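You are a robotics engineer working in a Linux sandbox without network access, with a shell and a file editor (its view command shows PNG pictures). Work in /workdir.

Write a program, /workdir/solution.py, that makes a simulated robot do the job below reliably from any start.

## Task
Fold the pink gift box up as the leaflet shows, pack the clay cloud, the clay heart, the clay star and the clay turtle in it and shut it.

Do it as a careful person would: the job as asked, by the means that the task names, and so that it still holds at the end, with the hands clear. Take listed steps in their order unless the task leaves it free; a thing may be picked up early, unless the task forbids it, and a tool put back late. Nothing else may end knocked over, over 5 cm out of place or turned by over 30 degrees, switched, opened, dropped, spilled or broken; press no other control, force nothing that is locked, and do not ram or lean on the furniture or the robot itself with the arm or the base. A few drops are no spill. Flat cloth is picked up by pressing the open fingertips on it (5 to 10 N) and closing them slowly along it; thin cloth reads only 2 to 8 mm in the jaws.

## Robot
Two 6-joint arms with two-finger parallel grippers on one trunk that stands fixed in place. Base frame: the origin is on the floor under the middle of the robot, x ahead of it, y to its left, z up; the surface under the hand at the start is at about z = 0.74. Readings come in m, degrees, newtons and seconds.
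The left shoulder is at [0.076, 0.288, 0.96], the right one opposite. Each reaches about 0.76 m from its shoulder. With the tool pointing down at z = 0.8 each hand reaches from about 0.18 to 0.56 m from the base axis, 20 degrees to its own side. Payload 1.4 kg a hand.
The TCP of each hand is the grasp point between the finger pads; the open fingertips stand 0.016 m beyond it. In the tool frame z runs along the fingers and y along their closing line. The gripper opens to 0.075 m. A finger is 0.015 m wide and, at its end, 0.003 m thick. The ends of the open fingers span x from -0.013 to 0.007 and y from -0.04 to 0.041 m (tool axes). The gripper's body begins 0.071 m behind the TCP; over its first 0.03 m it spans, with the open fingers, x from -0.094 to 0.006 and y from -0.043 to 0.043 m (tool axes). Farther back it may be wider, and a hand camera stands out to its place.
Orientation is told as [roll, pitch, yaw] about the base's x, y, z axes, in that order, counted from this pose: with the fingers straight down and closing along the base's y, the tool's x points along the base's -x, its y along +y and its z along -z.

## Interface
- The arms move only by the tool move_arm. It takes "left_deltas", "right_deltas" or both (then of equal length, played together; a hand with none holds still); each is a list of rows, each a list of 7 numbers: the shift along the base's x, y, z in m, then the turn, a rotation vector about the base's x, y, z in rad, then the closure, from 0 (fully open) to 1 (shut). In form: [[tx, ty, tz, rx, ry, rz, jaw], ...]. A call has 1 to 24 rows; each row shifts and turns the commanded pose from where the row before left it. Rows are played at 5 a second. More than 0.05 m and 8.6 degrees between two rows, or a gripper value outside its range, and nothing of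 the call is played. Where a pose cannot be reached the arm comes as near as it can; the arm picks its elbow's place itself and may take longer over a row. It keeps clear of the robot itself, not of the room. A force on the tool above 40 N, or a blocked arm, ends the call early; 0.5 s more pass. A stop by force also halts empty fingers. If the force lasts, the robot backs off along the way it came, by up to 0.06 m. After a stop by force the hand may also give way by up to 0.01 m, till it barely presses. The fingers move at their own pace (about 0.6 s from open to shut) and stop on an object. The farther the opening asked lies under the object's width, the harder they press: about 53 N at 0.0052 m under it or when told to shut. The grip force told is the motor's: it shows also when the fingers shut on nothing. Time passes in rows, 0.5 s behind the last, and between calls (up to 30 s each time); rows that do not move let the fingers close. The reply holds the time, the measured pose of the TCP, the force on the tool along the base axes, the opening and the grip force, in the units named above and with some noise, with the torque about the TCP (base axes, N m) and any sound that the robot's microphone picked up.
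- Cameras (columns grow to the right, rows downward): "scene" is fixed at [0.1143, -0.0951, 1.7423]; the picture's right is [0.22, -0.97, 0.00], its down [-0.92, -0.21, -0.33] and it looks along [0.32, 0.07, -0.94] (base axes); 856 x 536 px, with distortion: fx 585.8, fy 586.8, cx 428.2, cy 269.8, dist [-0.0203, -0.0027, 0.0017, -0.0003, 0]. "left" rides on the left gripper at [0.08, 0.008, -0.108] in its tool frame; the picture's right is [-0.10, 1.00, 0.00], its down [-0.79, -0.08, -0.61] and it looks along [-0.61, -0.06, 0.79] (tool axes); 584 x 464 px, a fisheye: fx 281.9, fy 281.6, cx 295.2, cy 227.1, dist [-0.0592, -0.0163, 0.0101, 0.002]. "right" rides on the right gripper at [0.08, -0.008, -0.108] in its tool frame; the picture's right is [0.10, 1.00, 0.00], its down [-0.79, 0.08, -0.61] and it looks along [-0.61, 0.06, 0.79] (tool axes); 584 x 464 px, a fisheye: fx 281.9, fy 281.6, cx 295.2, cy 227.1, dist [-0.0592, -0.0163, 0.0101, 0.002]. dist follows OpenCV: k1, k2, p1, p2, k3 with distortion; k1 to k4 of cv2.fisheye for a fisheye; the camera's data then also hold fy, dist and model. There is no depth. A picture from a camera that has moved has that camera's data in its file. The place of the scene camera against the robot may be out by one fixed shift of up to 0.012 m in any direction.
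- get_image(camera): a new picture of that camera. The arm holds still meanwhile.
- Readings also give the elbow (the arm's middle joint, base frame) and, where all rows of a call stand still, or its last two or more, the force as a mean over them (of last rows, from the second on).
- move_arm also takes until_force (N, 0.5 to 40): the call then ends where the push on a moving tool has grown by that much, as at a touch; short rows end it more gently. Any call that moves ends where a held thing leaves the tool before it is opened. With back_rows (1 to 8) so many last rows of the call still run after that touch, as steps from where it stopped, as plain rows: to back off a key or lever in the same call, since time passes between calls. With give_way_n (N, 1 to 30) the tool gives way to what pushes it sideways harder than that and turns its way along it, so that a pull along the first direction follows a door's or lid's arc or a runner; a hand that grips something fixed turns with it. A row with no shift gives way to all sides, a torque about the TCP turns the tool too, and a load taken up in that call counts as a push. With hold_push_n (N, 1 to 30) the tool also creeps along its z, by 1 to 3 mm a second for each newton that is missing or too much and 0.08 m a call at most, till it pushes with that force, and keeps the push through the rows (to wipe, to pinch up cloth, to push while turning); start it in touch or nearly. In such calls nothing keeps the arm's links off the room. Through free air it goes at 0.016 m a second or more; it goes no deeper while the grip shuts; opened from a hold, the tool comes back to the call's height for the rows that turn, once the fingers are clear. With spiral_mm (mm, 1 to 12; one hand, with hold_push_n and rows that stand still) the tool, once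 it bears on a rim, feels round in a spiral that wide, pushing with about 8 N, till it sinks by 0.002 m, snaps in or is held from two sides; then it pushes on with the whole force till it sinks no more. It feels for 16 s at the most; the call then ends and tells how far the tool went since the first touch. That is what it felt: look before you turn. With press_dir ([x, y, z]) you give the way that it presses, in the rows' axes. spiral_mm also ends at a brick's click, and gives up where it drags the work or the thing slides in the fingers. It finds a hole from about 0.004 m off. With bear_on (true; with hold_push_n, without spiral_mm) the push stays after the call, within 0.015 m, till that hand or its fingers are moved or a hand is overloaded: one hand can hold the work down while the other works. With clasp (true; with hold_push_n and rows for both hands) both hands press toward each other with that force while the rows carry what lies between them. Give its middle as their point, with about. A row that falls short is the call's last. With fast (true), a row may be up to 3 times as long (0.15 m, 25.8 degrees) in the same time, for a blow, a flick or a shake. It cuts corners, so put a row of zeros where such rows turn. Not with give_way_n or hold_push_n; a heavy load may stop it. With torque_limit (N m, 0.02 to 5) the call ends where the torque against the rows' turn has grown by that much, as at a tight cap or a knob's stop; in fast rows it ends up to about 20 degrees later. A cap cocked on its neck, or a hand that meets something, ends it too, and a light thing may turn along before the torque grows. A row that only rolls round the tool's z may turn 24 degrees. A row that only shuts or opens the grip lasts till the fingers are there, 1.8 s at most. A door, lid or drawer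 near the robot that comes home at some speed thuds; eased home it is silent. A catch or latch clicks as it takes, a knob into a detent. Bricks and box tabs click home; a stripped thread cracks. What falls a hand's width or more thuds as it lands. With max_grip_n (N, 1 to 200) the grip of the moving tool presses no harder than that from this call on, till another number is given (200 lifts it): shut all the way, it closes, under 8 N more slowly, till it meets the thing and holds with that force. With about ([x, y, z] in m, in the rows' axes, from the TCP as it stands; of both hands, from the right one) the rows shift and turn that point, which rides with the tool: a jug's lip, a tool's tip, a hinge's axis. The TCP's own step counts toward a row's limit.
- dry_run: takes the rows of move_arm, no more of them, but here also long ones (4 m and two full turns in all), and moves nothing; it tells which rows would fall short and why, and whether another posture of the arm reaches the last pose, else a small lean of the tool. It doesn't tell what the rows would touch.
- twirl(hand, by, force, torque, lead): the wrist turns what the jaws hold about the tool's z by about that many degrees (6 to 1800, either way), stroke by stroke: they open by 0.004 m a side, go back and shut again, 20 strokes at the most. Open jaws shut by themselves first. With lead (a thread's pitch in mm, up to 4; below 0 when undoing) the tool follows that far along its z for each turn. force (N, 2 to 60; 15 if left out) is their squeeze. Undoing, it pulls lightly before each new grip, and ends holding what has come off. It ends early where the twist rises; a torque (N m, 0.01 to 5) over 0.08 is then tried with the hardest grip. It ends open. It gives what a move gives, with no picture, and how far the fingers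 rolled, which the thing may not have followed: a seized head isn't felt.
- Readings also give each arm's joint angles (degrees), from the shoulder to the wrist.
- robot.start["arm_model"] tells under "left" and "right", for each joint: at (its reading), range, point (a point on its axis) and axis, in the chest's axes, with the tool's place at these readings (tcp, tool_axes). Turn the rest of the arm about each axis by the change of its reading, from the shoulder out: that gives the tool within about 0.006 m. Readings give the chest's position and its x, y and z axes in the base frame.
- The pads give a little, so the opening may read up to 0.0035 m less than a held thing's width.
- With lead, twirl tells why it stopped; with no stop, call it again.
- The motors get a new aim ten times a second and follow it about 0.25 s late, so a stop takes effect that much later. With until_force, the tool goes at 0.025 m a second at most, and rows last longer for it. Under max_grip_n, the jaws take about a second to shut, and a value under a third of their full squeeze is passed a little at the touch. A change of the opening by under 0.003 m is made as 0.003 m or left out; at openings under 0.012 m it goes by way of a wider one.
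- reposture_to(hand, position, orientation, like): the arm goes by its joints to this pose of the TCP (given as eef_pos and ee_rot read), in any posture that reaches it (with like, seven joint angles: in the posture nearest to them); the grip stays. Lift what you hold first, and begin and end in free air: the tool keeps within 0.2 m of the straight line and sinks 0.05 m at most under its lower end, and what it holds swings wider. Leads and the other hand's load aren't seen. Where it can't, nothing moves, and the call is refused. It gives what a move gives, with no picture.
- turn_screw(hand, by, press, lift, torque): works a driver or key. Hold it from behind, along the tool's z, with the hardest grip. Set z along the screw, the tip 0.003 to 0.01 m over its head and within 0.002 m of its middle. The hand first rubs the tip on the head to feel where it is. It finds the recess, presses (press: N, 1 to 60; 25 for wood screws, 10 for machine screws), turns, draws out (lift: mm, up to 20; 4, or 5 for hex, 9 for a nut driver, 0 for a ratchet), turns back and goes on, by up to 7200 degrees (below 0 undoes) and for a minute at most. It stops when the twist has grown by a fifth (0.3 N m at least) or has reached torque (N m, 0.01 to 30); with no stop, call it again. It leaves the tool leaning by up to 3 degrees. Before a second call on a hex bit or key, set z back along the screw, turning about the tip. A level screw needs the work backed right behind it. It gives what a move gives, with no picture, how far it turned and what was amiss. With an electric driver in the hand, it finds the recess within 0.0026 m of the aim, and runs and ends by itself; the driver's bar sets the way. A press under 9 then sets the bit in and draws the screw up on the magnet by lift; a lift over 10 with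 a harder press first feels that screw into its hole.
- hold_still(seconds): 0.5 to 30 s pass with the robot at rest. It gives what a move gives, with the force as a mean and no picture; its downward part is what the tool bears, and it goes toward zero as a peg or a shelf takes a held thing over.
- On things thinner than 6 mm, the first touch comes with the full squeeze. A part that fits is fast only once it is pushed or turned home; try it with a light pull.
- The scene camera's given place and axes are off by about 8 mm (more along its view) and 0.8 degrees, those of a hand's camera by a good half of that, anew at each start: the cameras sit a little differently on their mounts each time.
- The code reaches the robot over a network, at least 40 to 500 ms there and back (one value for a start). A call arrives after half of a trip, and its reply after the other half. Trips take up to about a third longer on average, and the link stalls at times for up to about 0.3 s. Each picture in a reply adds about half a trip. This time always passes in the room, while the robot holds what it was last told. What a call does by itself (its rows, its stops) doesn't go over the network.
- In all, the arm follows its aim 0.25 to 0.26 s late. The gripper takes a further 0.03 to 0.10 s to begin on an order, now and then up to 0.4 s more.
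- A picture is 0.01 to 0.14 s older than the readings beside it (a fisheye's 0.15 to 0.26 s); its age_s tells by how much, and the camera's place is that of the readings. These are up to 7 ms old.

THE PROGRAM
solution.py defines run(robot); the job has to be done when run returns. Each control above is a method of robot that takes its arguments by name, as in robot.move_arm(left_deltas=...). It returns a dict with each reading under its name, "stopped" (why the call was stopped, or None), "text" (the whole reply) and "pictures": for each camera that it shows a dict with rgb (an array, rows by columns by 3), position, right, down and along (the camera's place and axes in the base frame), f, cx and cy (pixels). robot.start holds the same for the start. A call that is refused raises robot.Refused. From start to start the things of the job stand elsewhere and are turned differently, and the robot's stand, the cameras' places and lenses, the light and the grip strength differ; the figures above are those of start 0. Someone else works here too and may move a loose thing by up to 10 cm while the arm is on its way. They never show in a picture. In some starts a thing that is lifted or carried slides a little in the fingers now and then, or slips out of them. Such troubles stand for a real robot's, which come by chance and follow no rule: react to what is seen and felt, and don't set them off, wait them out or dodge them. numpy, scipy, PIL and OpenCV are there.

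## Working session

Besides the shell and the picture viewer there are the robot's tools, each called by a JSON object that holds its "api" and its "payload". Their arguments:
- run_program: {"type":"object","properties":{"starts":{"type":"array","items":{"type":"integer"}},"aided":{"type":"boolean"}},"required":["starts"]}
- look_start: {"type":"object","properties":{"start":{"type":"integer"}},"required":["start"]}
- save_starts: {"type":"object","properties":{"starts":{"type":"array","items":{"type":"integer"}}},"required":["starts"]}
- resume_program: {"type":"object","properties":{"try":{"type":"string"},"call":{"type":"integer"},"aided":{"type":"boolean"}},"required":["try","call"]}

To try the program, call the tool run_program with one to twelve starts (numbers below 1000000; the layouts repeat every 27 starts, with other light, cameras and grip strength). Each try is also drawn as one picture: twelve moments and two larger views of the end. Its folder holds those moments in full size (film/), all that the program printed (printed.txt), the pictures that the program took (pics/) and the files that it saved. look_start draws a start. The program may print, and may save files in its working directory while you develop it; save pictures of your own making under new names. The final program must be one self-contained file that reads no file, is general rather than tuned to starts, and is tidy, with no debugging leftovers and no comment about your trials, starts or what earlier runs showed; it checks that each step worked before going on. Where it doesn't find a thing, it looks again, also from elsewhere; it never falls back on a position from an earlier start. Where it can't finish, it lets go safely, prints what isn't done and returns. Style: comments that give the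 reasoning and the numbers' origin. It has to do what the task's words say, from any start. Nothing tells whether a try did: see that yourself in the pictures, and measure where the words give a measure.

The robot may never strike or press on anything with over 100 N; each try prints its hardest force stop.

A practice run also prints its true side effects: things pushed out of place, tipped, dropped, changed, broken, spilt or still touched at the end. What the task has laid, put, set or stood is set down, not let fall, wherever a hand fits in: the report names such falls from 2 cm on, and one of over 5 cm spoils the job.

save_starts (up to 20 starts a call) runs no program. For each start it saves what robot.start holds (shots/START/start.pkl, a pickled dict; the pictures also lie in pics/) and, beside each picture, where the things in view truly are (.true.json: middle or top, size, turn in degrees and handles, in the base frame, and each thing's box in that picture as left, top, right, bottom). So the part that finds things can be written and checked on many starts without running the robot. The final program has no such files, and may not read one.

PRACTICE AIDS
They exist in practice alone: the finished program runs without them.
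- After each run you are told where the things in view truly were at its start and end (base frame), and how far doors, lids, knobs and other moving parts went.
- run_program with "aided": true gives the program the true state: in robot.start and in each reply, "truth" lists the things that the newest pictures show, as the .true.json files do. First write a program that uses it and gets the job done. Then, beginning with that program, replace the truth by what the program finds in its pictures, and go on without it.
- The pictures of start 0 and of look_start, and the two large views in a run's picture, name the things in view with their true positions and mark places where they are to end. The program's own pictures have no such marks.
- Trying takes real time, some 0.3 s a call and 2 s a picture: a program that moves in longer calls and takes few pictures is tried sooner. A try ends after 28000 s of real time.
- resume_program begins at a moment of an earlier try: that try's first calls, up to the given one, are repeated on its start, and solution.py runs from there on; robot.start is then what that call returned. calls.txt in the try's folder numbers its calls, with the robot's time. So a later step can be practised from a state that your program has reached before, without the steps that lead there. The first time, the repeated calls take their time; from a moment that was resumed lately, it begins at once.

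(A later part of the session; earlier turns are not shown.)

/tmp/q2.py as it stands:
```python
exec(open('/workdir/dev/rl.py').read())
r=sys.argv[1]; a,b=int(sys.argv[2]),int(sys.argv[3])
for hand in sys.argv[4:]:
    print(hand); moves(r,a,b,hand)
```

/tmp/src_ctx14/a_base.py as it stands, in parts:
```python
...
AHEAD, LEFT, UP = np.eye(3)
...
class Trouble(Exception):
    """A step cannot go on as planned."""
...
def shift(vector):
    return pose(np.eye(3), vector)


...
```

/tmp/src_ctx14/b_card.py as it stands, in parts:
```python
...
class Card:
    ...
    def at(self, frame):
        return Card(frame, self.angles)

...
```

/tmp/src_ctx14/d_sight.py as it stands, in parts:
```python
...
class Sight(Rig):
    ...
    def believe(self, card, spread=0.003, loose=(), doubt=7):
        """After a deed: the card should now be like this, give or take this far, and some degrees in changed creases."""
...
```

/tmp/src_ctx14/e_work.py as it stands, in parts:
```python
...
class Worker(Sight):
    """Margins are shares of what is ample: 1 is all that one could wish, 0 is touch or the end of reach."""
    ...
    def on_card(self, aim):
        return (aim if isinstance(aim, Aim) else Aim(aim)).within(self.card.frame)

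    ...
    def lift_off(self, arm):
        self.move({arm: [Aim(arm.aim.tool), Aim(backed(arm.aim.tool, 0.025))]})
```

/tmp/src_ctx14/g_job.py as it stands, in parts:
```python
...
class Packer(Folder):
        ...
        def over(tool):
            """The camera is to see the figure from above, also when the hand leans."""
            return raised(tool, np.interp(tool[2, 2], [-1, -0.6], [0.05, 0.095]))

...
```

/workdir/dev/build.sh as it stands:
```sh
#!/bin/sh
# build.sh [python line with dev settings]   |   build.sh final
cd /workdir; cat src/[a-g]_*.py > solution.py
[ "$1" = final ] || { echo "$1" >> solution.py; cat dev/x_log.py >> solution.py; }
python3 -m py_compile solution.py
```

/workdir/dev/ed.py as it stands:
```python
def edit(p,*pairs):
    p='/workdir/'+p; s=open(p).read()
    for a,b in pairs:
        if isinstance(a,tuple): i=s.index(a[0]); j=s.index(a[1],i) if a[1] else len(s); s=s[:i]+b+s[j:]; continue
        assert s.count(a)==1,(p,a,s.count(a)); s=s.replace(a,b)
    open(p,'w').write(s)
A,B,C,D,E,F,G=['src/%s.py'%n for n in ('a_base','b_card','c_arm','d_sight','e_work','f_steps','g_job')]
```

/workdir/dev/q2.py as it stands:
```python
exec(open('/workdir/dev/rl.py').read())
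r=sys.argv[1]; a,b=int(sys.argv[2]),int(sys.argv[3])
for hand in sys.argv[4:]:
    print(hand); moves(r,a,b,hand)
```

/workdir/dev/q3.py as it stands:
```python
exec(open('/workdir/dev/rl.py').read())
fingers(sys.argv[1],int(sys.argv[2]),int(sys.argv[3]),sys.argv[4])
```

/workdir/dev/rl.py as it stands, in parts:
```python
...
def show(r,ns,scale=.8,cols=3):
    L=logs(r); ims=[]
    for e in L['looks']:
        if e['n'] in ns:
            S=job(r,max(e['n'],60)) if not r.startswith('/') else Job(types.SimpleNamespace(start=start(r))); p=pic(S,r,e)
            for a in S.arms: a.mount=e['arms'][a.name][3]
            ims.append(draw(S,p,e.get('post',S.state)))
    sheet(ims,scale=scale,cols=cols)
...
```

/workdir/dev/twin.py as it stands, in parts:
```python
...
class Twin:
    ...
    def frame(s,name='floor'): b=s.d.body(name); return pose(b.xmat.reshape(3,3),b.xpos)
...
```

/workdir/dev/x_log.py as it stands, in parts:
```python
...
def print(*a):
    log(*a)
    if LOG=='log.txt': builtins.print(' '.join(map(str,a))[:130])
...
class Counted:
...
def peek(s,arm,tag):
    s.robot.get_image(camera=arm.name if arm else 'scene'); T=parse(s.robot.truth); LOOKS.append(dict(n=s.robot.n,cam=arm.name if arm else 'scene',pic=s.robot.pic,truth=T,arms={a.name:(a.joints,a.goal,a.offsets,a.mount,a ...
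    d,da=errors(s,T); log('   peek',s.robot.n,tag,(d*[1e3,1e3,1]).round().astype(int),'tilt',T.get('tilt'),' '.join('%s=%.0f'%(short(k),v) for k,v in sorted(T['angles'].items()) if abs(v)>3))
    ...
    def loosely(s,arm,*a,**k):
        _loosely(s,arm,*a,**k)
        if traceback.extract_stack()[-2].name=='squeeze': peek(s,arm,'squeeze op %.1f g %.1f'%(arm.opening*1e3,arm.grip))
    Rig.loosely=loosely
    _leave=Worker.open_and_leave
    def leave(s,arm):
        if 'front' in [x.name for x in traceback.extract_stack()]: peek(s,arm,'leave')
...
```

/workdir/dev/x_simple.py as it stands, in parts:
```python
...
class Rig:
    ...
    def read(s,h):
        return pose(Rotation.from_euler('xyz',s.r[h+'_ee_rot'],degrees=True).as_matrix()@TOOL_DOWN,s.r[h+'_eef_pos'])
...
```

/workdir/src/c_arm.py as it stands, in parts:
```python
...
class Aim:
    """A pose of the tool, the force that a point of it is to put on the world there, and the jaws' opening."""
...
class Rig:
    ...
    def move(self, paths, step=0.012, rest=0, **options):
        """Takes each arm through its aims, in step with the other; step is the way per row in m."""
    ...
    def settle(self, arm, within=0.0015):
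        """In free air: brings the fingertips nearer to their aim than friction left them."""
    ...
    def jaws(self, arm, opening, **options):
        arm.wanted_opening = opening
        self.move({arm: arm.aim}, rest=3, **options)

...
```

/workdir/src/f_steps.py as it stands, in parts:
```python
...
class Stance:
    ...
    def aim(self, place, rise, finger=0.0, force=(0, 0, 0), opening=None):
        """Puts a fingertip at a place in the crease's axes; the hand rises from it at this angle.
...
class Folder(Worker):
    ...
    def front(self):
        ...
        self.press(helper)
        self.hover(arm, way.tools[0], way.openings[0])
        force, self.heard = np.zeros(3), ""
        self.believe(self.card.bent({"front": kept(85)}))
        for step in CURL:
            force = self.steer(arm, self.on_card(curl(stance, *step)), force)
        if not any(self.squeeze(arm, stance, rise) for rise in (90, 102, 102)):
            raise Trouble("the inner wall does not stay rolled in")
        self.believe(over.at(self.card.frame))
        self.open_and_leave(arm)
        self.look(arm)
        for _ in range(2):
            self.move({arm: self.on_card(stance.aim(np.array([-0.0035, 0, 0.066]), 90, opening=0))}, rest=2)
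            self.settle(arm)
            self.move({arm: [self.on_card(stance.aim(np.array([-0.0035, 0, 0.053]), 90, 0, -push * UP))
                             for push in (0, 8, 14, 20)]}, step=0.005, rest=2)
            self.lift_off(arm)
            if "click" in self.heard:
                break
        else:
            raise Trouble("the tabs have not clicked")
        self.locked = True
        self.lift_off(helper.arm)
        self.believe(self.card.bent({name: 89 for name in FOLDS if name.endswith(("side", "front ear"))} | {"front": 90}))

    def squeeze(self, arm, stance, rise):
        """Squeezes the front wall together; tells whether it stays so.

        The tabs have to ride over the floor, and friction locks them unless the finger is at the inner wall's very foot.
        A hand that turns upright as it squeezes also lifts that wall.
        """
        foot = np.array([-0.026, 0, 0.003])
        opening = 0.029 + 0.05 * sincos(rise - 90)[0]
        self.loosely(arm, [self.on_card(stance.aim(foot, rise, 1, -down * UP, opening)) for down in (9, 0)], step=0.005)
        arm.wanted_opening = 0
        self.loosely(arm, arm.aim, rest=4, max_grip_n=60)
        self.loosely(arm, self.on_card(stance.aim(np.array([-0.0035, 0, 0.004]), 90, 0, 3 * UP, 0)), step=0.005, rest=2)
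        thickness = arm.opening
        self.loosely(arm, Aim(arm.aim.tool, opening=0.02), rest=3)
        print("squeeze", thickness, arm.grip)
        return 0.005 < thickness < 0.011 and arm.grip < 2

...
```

```bash
cd /workdir && python dev/q3.py 053_start5 438 468 left | cut -c1-200; python dev/q2.py 053_start5 462 468 right | cut -c1-200;  python - <<'EOF'
exec(open('/workdir/dev/rl.py').read())
show('053_start5',[445,451,476],scale=1)
EOF
grep -n "" runs/031_start19/log.txt | tail -40 | cut -c1-220
```

```text
438 loosely (-81, 1, 4) (-51, 1, 4) aim (-84, 2, 4) (-55, 2, 4) F [0. 0. 0.] [-1.1 -0.4  0.1] op 29.6 g 1.4
440 loosely (-78, 1, 5) (-69, 1, 5) aim (-69, 2, 4) (-69, 2, 4) F [0. 0. 0.] [ 0.3 -0.9 -0.6] op 8.5 g 39.2
442 loosely (-79, 2, 5) (-71, 2, 5) aim (-78, 1, 5) (-78, 1, 5) F [0. 0. 3.] [-6.5 -2.5  1. ] op 8.6 g 40.2
444 loosely (-89, 2, 2) (-70, 2, 2) aim (-88, 2, 5) (-68, 2, 5) F [0. 0. 0.] [-1.7  0.2 -1.9] op 19.7 g 0.5
447 open_and_leave (-89, 2, 2) (-70, 2, 2) aim (-88, 2, 5) (-68, 2, 5) F [0. 0. 0.] [-1.7  0.9 -0.7] op 19.7 g 0.0
448 jaws (-101, 1, 2) (-67, 1, 2) aim (-95, 2, 5) (-61, 2, 5) F [0. 0. 0.] [-1.1  0.2 -3.2] op 33.6 g 0.1
449 open_and_leave (-99, 2, 46) (-65, 2, 46) aim (-95, 2, 50) (-61, 2, 50) F [0. 0. 0.] [1.  0.1 0.8] op 33.8 g 0.1
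450 wait (-98, 3, 47) (-64, 3, 47) aim (-95, 2, 50) (-61, 2, 50) F [0. 0. 0.] [ 0.5 -0.3  1.8] op 33.8 g 0.0
452 front (-81, 1, 50) (-73, 1, 50) aim (-78, 0, 67) (-78, 0, 67) F [0. 0. 0.] [-0.3 -0.9  1.1] op 8.3 g 53.1
453 settle (-80, 1, 54) (-71, 1, 54) aim (-78, 0, 67) (-78, 0, 67) F [0. 0. 0.] [-1.1 -0.1  9.1] op 8.3 g 53.2
454 settle (-77, 1, 62) (-69, 1, 62) aim (-78, 0, 67) (-78, 0, 67) F [0. 0. 0.] [-3.  -0.   8.4] op 8.3 g 52.6
455 settle (-78, 2, 62) (-69, 2, 62) aim (-78, 0, 67) (-78, 0, 67) F [0. 0. 0.] [-1.3 -0.5  9.1] op 8.3 g 52.6
456 front (-82, 1, 47) (-73, 1, 47) aim (-78, 0, 54) (-78, 0, 54) F [  0.   0. -20.] [ -1.9  -0.4 -12. ] op 8.3 g 52.4
457 lift_off (-75, 1, 70) (-66, 1, 70) aim (-78, 0, 79) (-78, 0, 79) F [0. 0. 0.] [-1.6  0.2 10.5] op 8.3 g 53.3
458 front (-76, 1, 65) (-68, 1, 65) aim (-78, 0, 67) (-78, 0, 67) F [0. 0. 0.] [-4.5 -0.9  5.6] op 8.2 g 52.8
459 settle (-77, 2, 64) (-69, 2, 65) aim (-78, 0, 67) (-78, 0, 67) F [0. 0. 0.] [-6.4  0.1  6.9] op 8.2 g 53.2
460 settle (-77, 2, 63) (-69, 2, 64) aim (-78, 0, 67) (-78, 0, 67) F [0. 0. 0.] [-6.2 -1.2  6.8] op 8.2 g 53.3
461 settle (-77, 2, 64) (-69, 2, 64) aim (-78, 0, 67) (-78, 0, 67) F [0. 0. 0.] [-5.6 -1.3  7.2] op 8.2 g 53.0
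462 front (-82, 3, 47) (-74, 3, 47) aim (-78, 0, 54) (-78, 0, 54) F [  0.   0. -20.] [ -1.1   0.4 -13.4] op 8.3 g 53.3
463 lift_off (-75, 3, 70) (-67, 3, 70) aim (-78, 0, 79) (-78, 0, 79) F [0. 0. 0.] [-1.5  1.5  9.2] op 8.3 g 53.6
464 withdraw (-74, 3, 69) (-66, 3, 69) aim (-71, 3, 70) (-71, 3, 70) F [0. 0. 0.] [1.5 1.3 6.2] op 8.3 g 53.0
465 open_and_leave (-74, 3, 69) (-66, 3, 69) aim (-71, 3, 70) (-71, 3, 70) F [0. 0. 0.] [0.8 1.2 6.4] op 8.3 g 53.5
466 jaws (-84, 3, 71) (-54, 3, 72) aim (-86, 3, 70) (-56, 3, 70) F [0. 0. 0.] [-1.7 -1.4  0. ] op 30.2 g 0.1
467 withdraw (-84, 3, 71) (-54, 3, 72) aim (-84, 3, 71) (-54, 3, 72) F [0. 0. 0.] [-1.6 -0.7 -1. ] op 30.2 g 0.1
468 open_and_leave (-84, 3, 71) (-54, 3, 72) aim (-84, 3, 71) (-54, 3, 72) F [0. 0. 0.] [-1.4 -0.6 -0.4] op 30.2 g 0.1
right
462 _run_code/front tip [456. -96.  -1.] off [-2. -5. -6.] z [ 0.02  0.18 -0.98] q [24. 56. 74. 45. 80. -9.] F [  0.   0. -20.] [1.4, 0.2, 20.1] op 0.0 g 40.6
463 front/lift_off tip [456. -97.   3.] off [-2. -5. -2.] z [ 0.03  0.18 -0.98] q [24. 55. 74. 46. 80. -9.] F [  0.   0. -20.] [-0.3, -1.0, 24.2] op 0.0 g 39.5
464 withdraw/withdraw tip [456. -97.   3.] off [-2. -5. -2.] z [ 0.03  0.18 -0.98] q [24. 55. 74. 46. 80. -9.] F [  0.   0. -20.] [-0.7, -0.7, 22.6] op 0.0 g 40.0
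465 leave/open_and_leave tip [456. -97.   3.] off [-2. -5. -2.] z [ 0.03  0.18 -0.98] q [24. 55. 74. 46. 80. -9.] F [  0.   0. -20.] [0.1, -0.1, 21.5] op 0.0 g 39.8
466 open_and_leave/jaws tip [456. -96.   2.] off [-1. -4. -3.] z [ 0.03  0.19 -0.98] q [24. 55. 74. 46. 80. -9.] F [  0.   0. -20.] [0.1, 0.3, 4.0] op 0.0 g 0.0
467 withdraw/withdraw tip [457. -95.   2.] off [0. 0. 0.] z [ 0.03  0.19 -0.98] q [24. 55. 74. 46. 80. -9.] F [0. 0. 0.] [0.3, 0.2, 0.8] op 0.0 g 0.0
468 leave/open_and_leave tip [457. -95.   2.] off [0. 0. 0.] z [ 0.03  0.19 -0.98] q [24. 55. 74. 46. 80. -9.] F [0. 0. 0.] [-0.7, 0.2, 0.4] op 0.0 g 0.0
9:  pic  381 {'box': ([0.455, 0.0, 0.742], -2.0, 0), 'rim': 88.4, 'inner': 90.8}
10:press 30 382 r tip [-78.2  -4.7  47.8] off [-2.2 -4.7 -7.2] [-1.1  0.4  0. ] F [-0.6, 0.1, 30.0] op 0.0 spare 28 {'card': -2}
11:  pic  383 {'box': ([0.455, 0.0, 0.742], -2.0, 0), 'rim': 89.2, 'inner': 90.0}
12:clock: 675.1
13:left_eef_pos: [0.3681, 0.2441, 1.0206]
14:left_ee_rot: [-19.5, -20.5, 0.7]
15:left_contact_force: [2.0, 0.3, 1.0]
16:left_mean force: [1.81, 0.45, 0.8]
17:left_torque: [-0.02, -0.02, -0.03]
18:left_opening: 0.0
19:left_gripper_force: 44.5
20:left_joint angles: [0.1, -0.7, 0.0, 98.1, 61.8, 70.8, 0.8]
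21:left_elbow: [0.077, 0.2999, 1.2239]
22:right_eef_pos: [0.3758, -0.0029, 0.802]
23:right_ee_rot: [-1.0, 1.8, -2.8]
24:right_contact_force: [-0.6, 0.1, 30.0]
25:right_mean force: [-0.7, -0.51, 29.54]
26:right_torque: [0.02, -0.04, -0.04]
27:right_opening: 0.0
28:right_gripper_force: 40.1
29:right_joint angles: [39.2, 53.8, 0.0, 67.4, 60.9, 89.5, 41.9]
30:right_elbow: [0.2412, -0.1529, 1.1158]
31:right joints allow a turn about the tool's z of: [70.0, -160.0]
32:chest position: [-0.0004, 0.0, 0.96]
33:chest axes: [[1.0, 0.0, 0.0004], [0.0, 1.0, 0.0], [-0.0004, 0.0, 1.0]]
34:Traceback (most recent call last):
35:  File "solution.py", line 635, in g
36:    try: f(L)
37:         ~^^^
38:  File "solution.py", line 759, in run
39:    unhold(L,R); L.to(R,tool([0,0,.1],0,0),opening=.075); L.pic('right'); L.to(R,tool([-.06,0,.1],90,10)); L.pic('right'); L.mark('front')
40:                 ~~~~^^^^^^^^^^^^^^^^^^^^^^^^^^^^^^^^^^^
41:  File "solution.py", line 611, in to
42:    s.travel(arm,T,s.room(arm))
43:    ~~~~~~~~^^^^^^^^^^^^^^^^^^^
44:  File "solution.py", line 516, in travel
45:    raise Trouble(f"the {arm.name} hand cannot reach that far")
46:<run_path>.Trouble: the right hand cannot reach that far
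47:
48:  pic fail 387 {'box': ([0.455, 0.0, 0.742], -2.0, 0)}
```

View /workdir/pics/a.jpg

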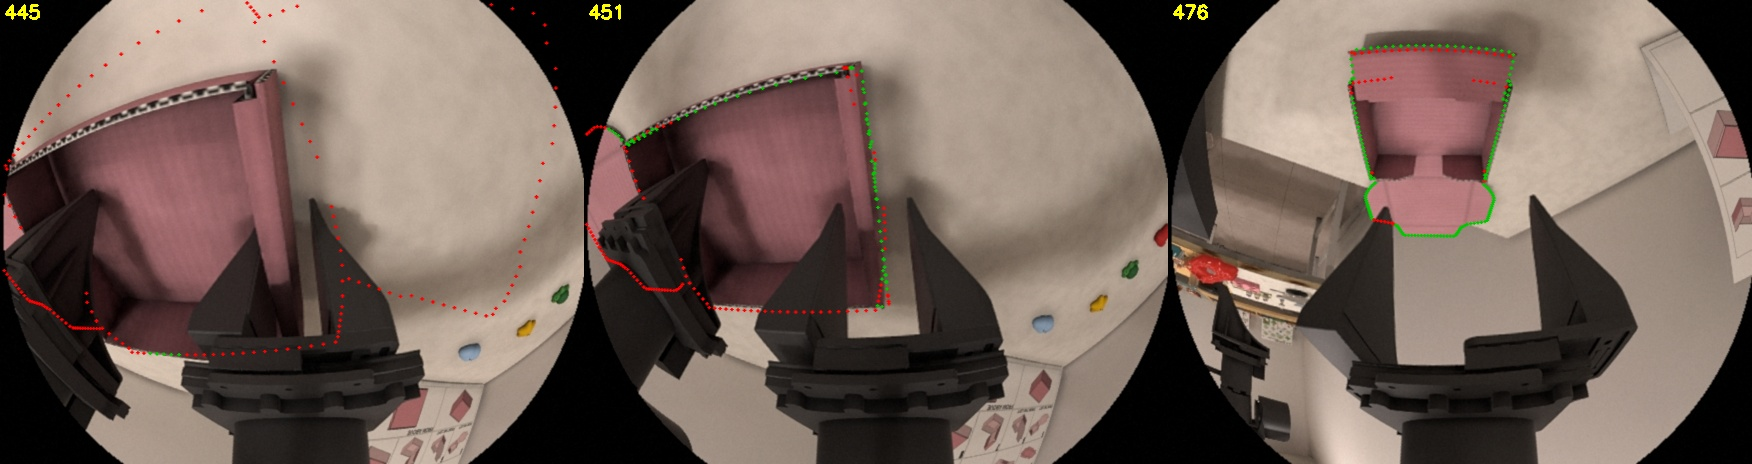

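```bash
cd /workdir && python - <<'EOF'
exec(open('dev/ed.py').read())
edit(F,(("        self.believe(over.at(self.card.frame))","        self.locked = True"),'''        self.believe(over.at(self.card.frame))
        # The tabs now stand on the floor, and the rim slopes up to its inner crease; that ridge is pressed home.
        for inward in (0.005, 0.008, 0.002, 0.006):
            over_it, on_it = np.array([-inward, 0, 0.064]), np.array([-inward, 0, 0.052])
            self.move({arm: self.on_card(stance.aim(over_it, 90, opening=arm.wanted_opening))})
            self.jaws(arm, 0.004)
            self.settle(arm)
            self.move({arm: [self.on_card(stance.aim(on_it, 90, 0, -push * UP)) for push in (0, 8, 15, 22)]},
                      step=0.005, rest=2)
            self.lift_off(arm)
            if "click" in self.heard:
                break
        else:
            raise Trouble("the tabs have not clicked")
'''),
("""        thickness = arm.opening
        self.loosely(arm, Aim(arm.aim.tool, opening=0.02), rest=3)
""","""        # The soft arm has gone to where the wall really is.
        thickness, felt = arm.opening, (arm.tool - arm.aim.tool)[:3, 3] @ self.card.frame[:3, 0]
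        self.believe(self.card.at(self.card.frame @ shift(felt * AHEAD)))
        self.loosely(arm, self.on_card(stance.aim(np.array([-0.0035, 0, 0.005]), 90, opening=0.02)), rest=3)
"""),("print(\"squeeze\", thickness, arm.grip)","print(\"squeeze\", thickness, arm.grip, felt)"))
s=open('dev/x_log.py').read()
s=s.replace("""    _leave=Worker.open_and_leave
""","""    _off=Worker.lift_off
    def off(s,arm):
        if traceback.extract_stack()[-2].name in('front','shut'): peek(s,arm,'off')
        _off(s,arm)
    Worker.lift_off=off
    _leave=Worker.open_and_leave
""")
open('dev/x_log.py','w').write(s)
EOF
dev/build.sh "GUARD=True; PEEK=True; STEERPEEK=True; RESUME=[('052_start5',378)]; STOP=lambda s,r,name: len(TROUBLES)>=1"
```

```text
(no output)
```

{"api": "resume_program", "payload": {"try": "052_start5", "call": 378, "aided": true}}

```text
start 5: the program ran to its end; ended at 886 s after 114 calls; force stops 0; side effects: none; picture: runs/054_start5/film.png
truly, at the start (base frame, m): pink gift box middle [0.371, 0.045, 0.741], turned -103.0 degrees; clay cloud middle [0.484, 0.327, 0.749], turned 79.0 degrees; pink gift box inside top [0.373, 0.045, 0.743], turned -103.0 degrees; clay heart middle [0.391, 0.229, 0.749], turned -161.0 degrees; clay star middle [0.471, -0.209, 0.749], turned 44.0 degrees; clay turtle middle [0.549, -0.179, 0.749], turned 47.0 degrees; pink gift box right side middle [0.347, -0.054, 0.741], turned to -0.0 degrees (shut 90.0, open 0.0); pink gift box left side middle [0.394, 0.144, 0.741], turned to -0.0 degrees (shut 90.0, open 0.0); pink gift box left front ear middle [0.29, 0.169, 0.741], turned to -0.0 degrees (shut 90.0, open 0.0); pink gift box right front ear middle [0.243, -0.029, 0.741], turned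 to -0.0 degrees (shut 90.0, open 0.0); pink gift box right back ear middle [0.451, -0.079, 0.741], turned to 0.0 degrees (shut 90.0, open 0.0); pink gift box front wall middle [0.267, 0.07, 0.741], turned to -0.0 degrees (shut 90.0, open 0.0); pink gift box wall top middle [0.238, 0.076, 0.741], turned to -0.0 degrees (shut 90.0, open 0.0); pink gift box left back ear middle [0.498, 0.12, 0.741], turned to 0.0 degrees (shut 90.0, open 0.0); pink gift box inner wall middle [0.211, 0.083, 0.741], turned to 0.0 degrees (shut 90.0, open 0.0); pink gift box back wall middle [0.475, 0.02, 0.741], turned to -0.0 degrees (shut 90.0, open 0.0)
truly, at the end (base frame, m): pink gift box middle [0.458, -0.049, 0.741], turned -146.0 degrees; clay cloud middle [0.484, 0.327, 0.749], turned 79.0 degrees; pink gift box inside top [0.459, -0.051, 0.743], turned -146.0 degrees; clay heart middle [0.26, 0.414, 0.749], turned -84.0 degrees; clay star middle [0.417, 0.413, 0.749], turned -78.0 degrees; clay turtle middle [0.342, 0.403, 0.749], turned 30.0 degrees; pink gift box right side middle [0.393, -0.093, 0.767], turned to 86.3 degrees (shut 90.0, open 0.0); pink gift box right lid wing middle [0.499, -0.277, 0.747], turned to 1.2 degrees (shut 90.0, open 0.0); pink gift box right back ear middle [0.46, -0.142, 0.769], turned to 89.5 degrees (shut 90.0, open 0.0); pink gift box wall top middle [0.396, 0.044, 0.785], turned to 50.6 degrees (shut 90.0, open 0.0); pink gift box inner wall middle [0.41, 0.024, 0.795], turned to 62.4 degrees (shut 90.0, open 0.0); pink gift box right front ear middle [0.373, -0.009, 0.769], turned to 84.4 degrees (shut 90.0, open 0.0); pink gift box front wall middle [0.404, 0.032, 0.762], turned to 51.5 degrees (shut 90.0, open 0.0); pink gift box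 back wall middle [0.517, -0.139, 0.743], turned to 3.6 degrees (shut 90.0, open 0.0); pink gift box left front ear middle [0.454, 0.044, 0.768], turned to 86.0 degrees (shut 90.0, open 0.0); pink gift box lid middle [0.574, -0.224, 0.747], turned to -1.9 degrees (shut 90.0, open 0.0)
truly, parts that move: pink gift box right side turns from 90 (shut) to 0 (open) degrees: -0 at the start, -0 to 91.5 on the way, 86.3 at the end; pink gift box left side turns from 90 (shut) to 0 (open) degrees: -0 at the start, -0 to 90.9 on the way, 88.3 at the end; pink gift box left front ear turns from 90 (shut) to 0 (open) degrees: -0 at the start, -0 to 97.4 on the way, 86 at the end; pink gift box right front ear turns from 90 (shut) to 0 (open) degrees: -0 at the start, -0 to 97.8 on the way, 84.4 at the end; pink gift box right back ear turns from 90 (shut) to 0 (open) degrees: 0 at the start, 0 to 89.6 on the way, 89.5 at the end; pink gift box front wall turns from 90 (shut) to 0 (open) degrees: -0 at the start, -0 to 91.2 on the way, 51.5 at the end; pink gift box wall top turns from 90 (shut) to 0 (open) degrees: -0 at the start, -0.1 to 96.9 on the way, 50.6 at the end; pink gift box left back ear turns from 90 (shut) to 0 (open) degrees: 0 at the start, 0 to 89.5 on the way, 89.4 at the end
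squeeze 0.0085 0.1 0.0029466418744527726
Trouble in rolling the front over: the tabs have not clicked
DEV STOP before rolling the front over
```

```bash
cd /workdir; cat runs/054_start5/log.txt | cut -c1-220 | tail -n +18 | head -120
```

```text
   peek 433 steer [2 1 1] tilt 0 back=4 front=87 inner=29 lbe=90 lfe=92 ls=91 rbe=90 rfe=93 rs=92 rim=93
   peek 437 steer [2 1 1] tilt 0 back=4 front=88 inner=41 lbe=90 lfe=90 ls=91 rbe=90 rfe=90 rs=91 rim=97
   peek 439 squeeze op 28.5 g 3.0 [2 1 1] tilt 0 back=4 front=89 inner=60 lbe=90 lfe=90 ls=91 rbe=90 rfe=90 rs=91 rim=97
   peek 441 squeeze op 8.3 g 52.6 [2 2 1] tilt 0 back=4 front=90 inner=110 lbe=90 lfe=90 ls=91 rbe=90 rfe=90 rs=89 rim=70
   peek 443 squeeze op 8.5 g 53.0 [2 2 1] tilt 0 back=4 front=90 inner=112 lbe=90 lfe=90 ls=91 rbe=90 rfe=90 rs=89 rim=68
   peek 445 squeeze op 20.6 g 0.1 [ 3 -1  1] tilt 0 back=4 front=89 inner=99 lbe=90 lfe=90 ls=91 rbe=90 rfe=90 rs=89 rim=71
squeeze 0.0085 0.1 0.0029466418744527726
   peek 452 off [ 3 -1  1] tilt 0 back=4 front=54 inner=70 lbe=90 lfe=88 ls=90 rbe=90 rfe=88 rs=90 rim=51
   peek 460 off [ 3 -1  1] tilt 0 back=4 front=55 inner=74 lbe=90 lfe=88 ls=90 rbe=90 rfe=88 rs=90 rim=47
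   peek 468 off [ 3 -1  1] tilt 0 back=4 front=51 inner=67 lbe=89 lfe=88 ls=90 rbe=90 rfe=88 rs=90 rim=54
   peek 475 off [ 3 -1  1] tilt 0 back=4 front=53 inner=72 lbe=89 lfe=88 ls=90 rbe=90 rfe=89 rs=90 rim=49
Trouble in rolling the front over: the tabs have not clicked
   at 476 [('front', 1771)]
   look 484 s ok 44/0 x19 [12 -7 -1] inner=62+9 front=52-11 lfe=86-7
   look 487 l ok 179/4 [ 6 -5 -1] inner=62+9 rim=51-4 lfe=86-7 front=52-8
   look 491 r ok 209/5 [ 6 -1  0] inner=62+7 front=52-5
  state [  0.464  -0.05  -56.24 ] front=46 rim=49 inner=70 ls=89 lfe=79 lbe=90 rs=86 rfe=83 rbe=91
STEP 492 t=886 rolling the front over
DEV STOP before rolling the front over
```

```bash
cd /workdir; ls; wc -l src/*.py
```

```text
MUJOCO_LOG.TXT
__pycache__
dev
old
pics
runs
shots
solution.py
src
start0
   183 src/a_base.py
   149 src/b_card.py
   304 src/c_arm.py
   425 src/d_sight.py
   370 src/e_work.py
   430 src/f_steps.py
   287 src/g_job.py
  2148 total
```

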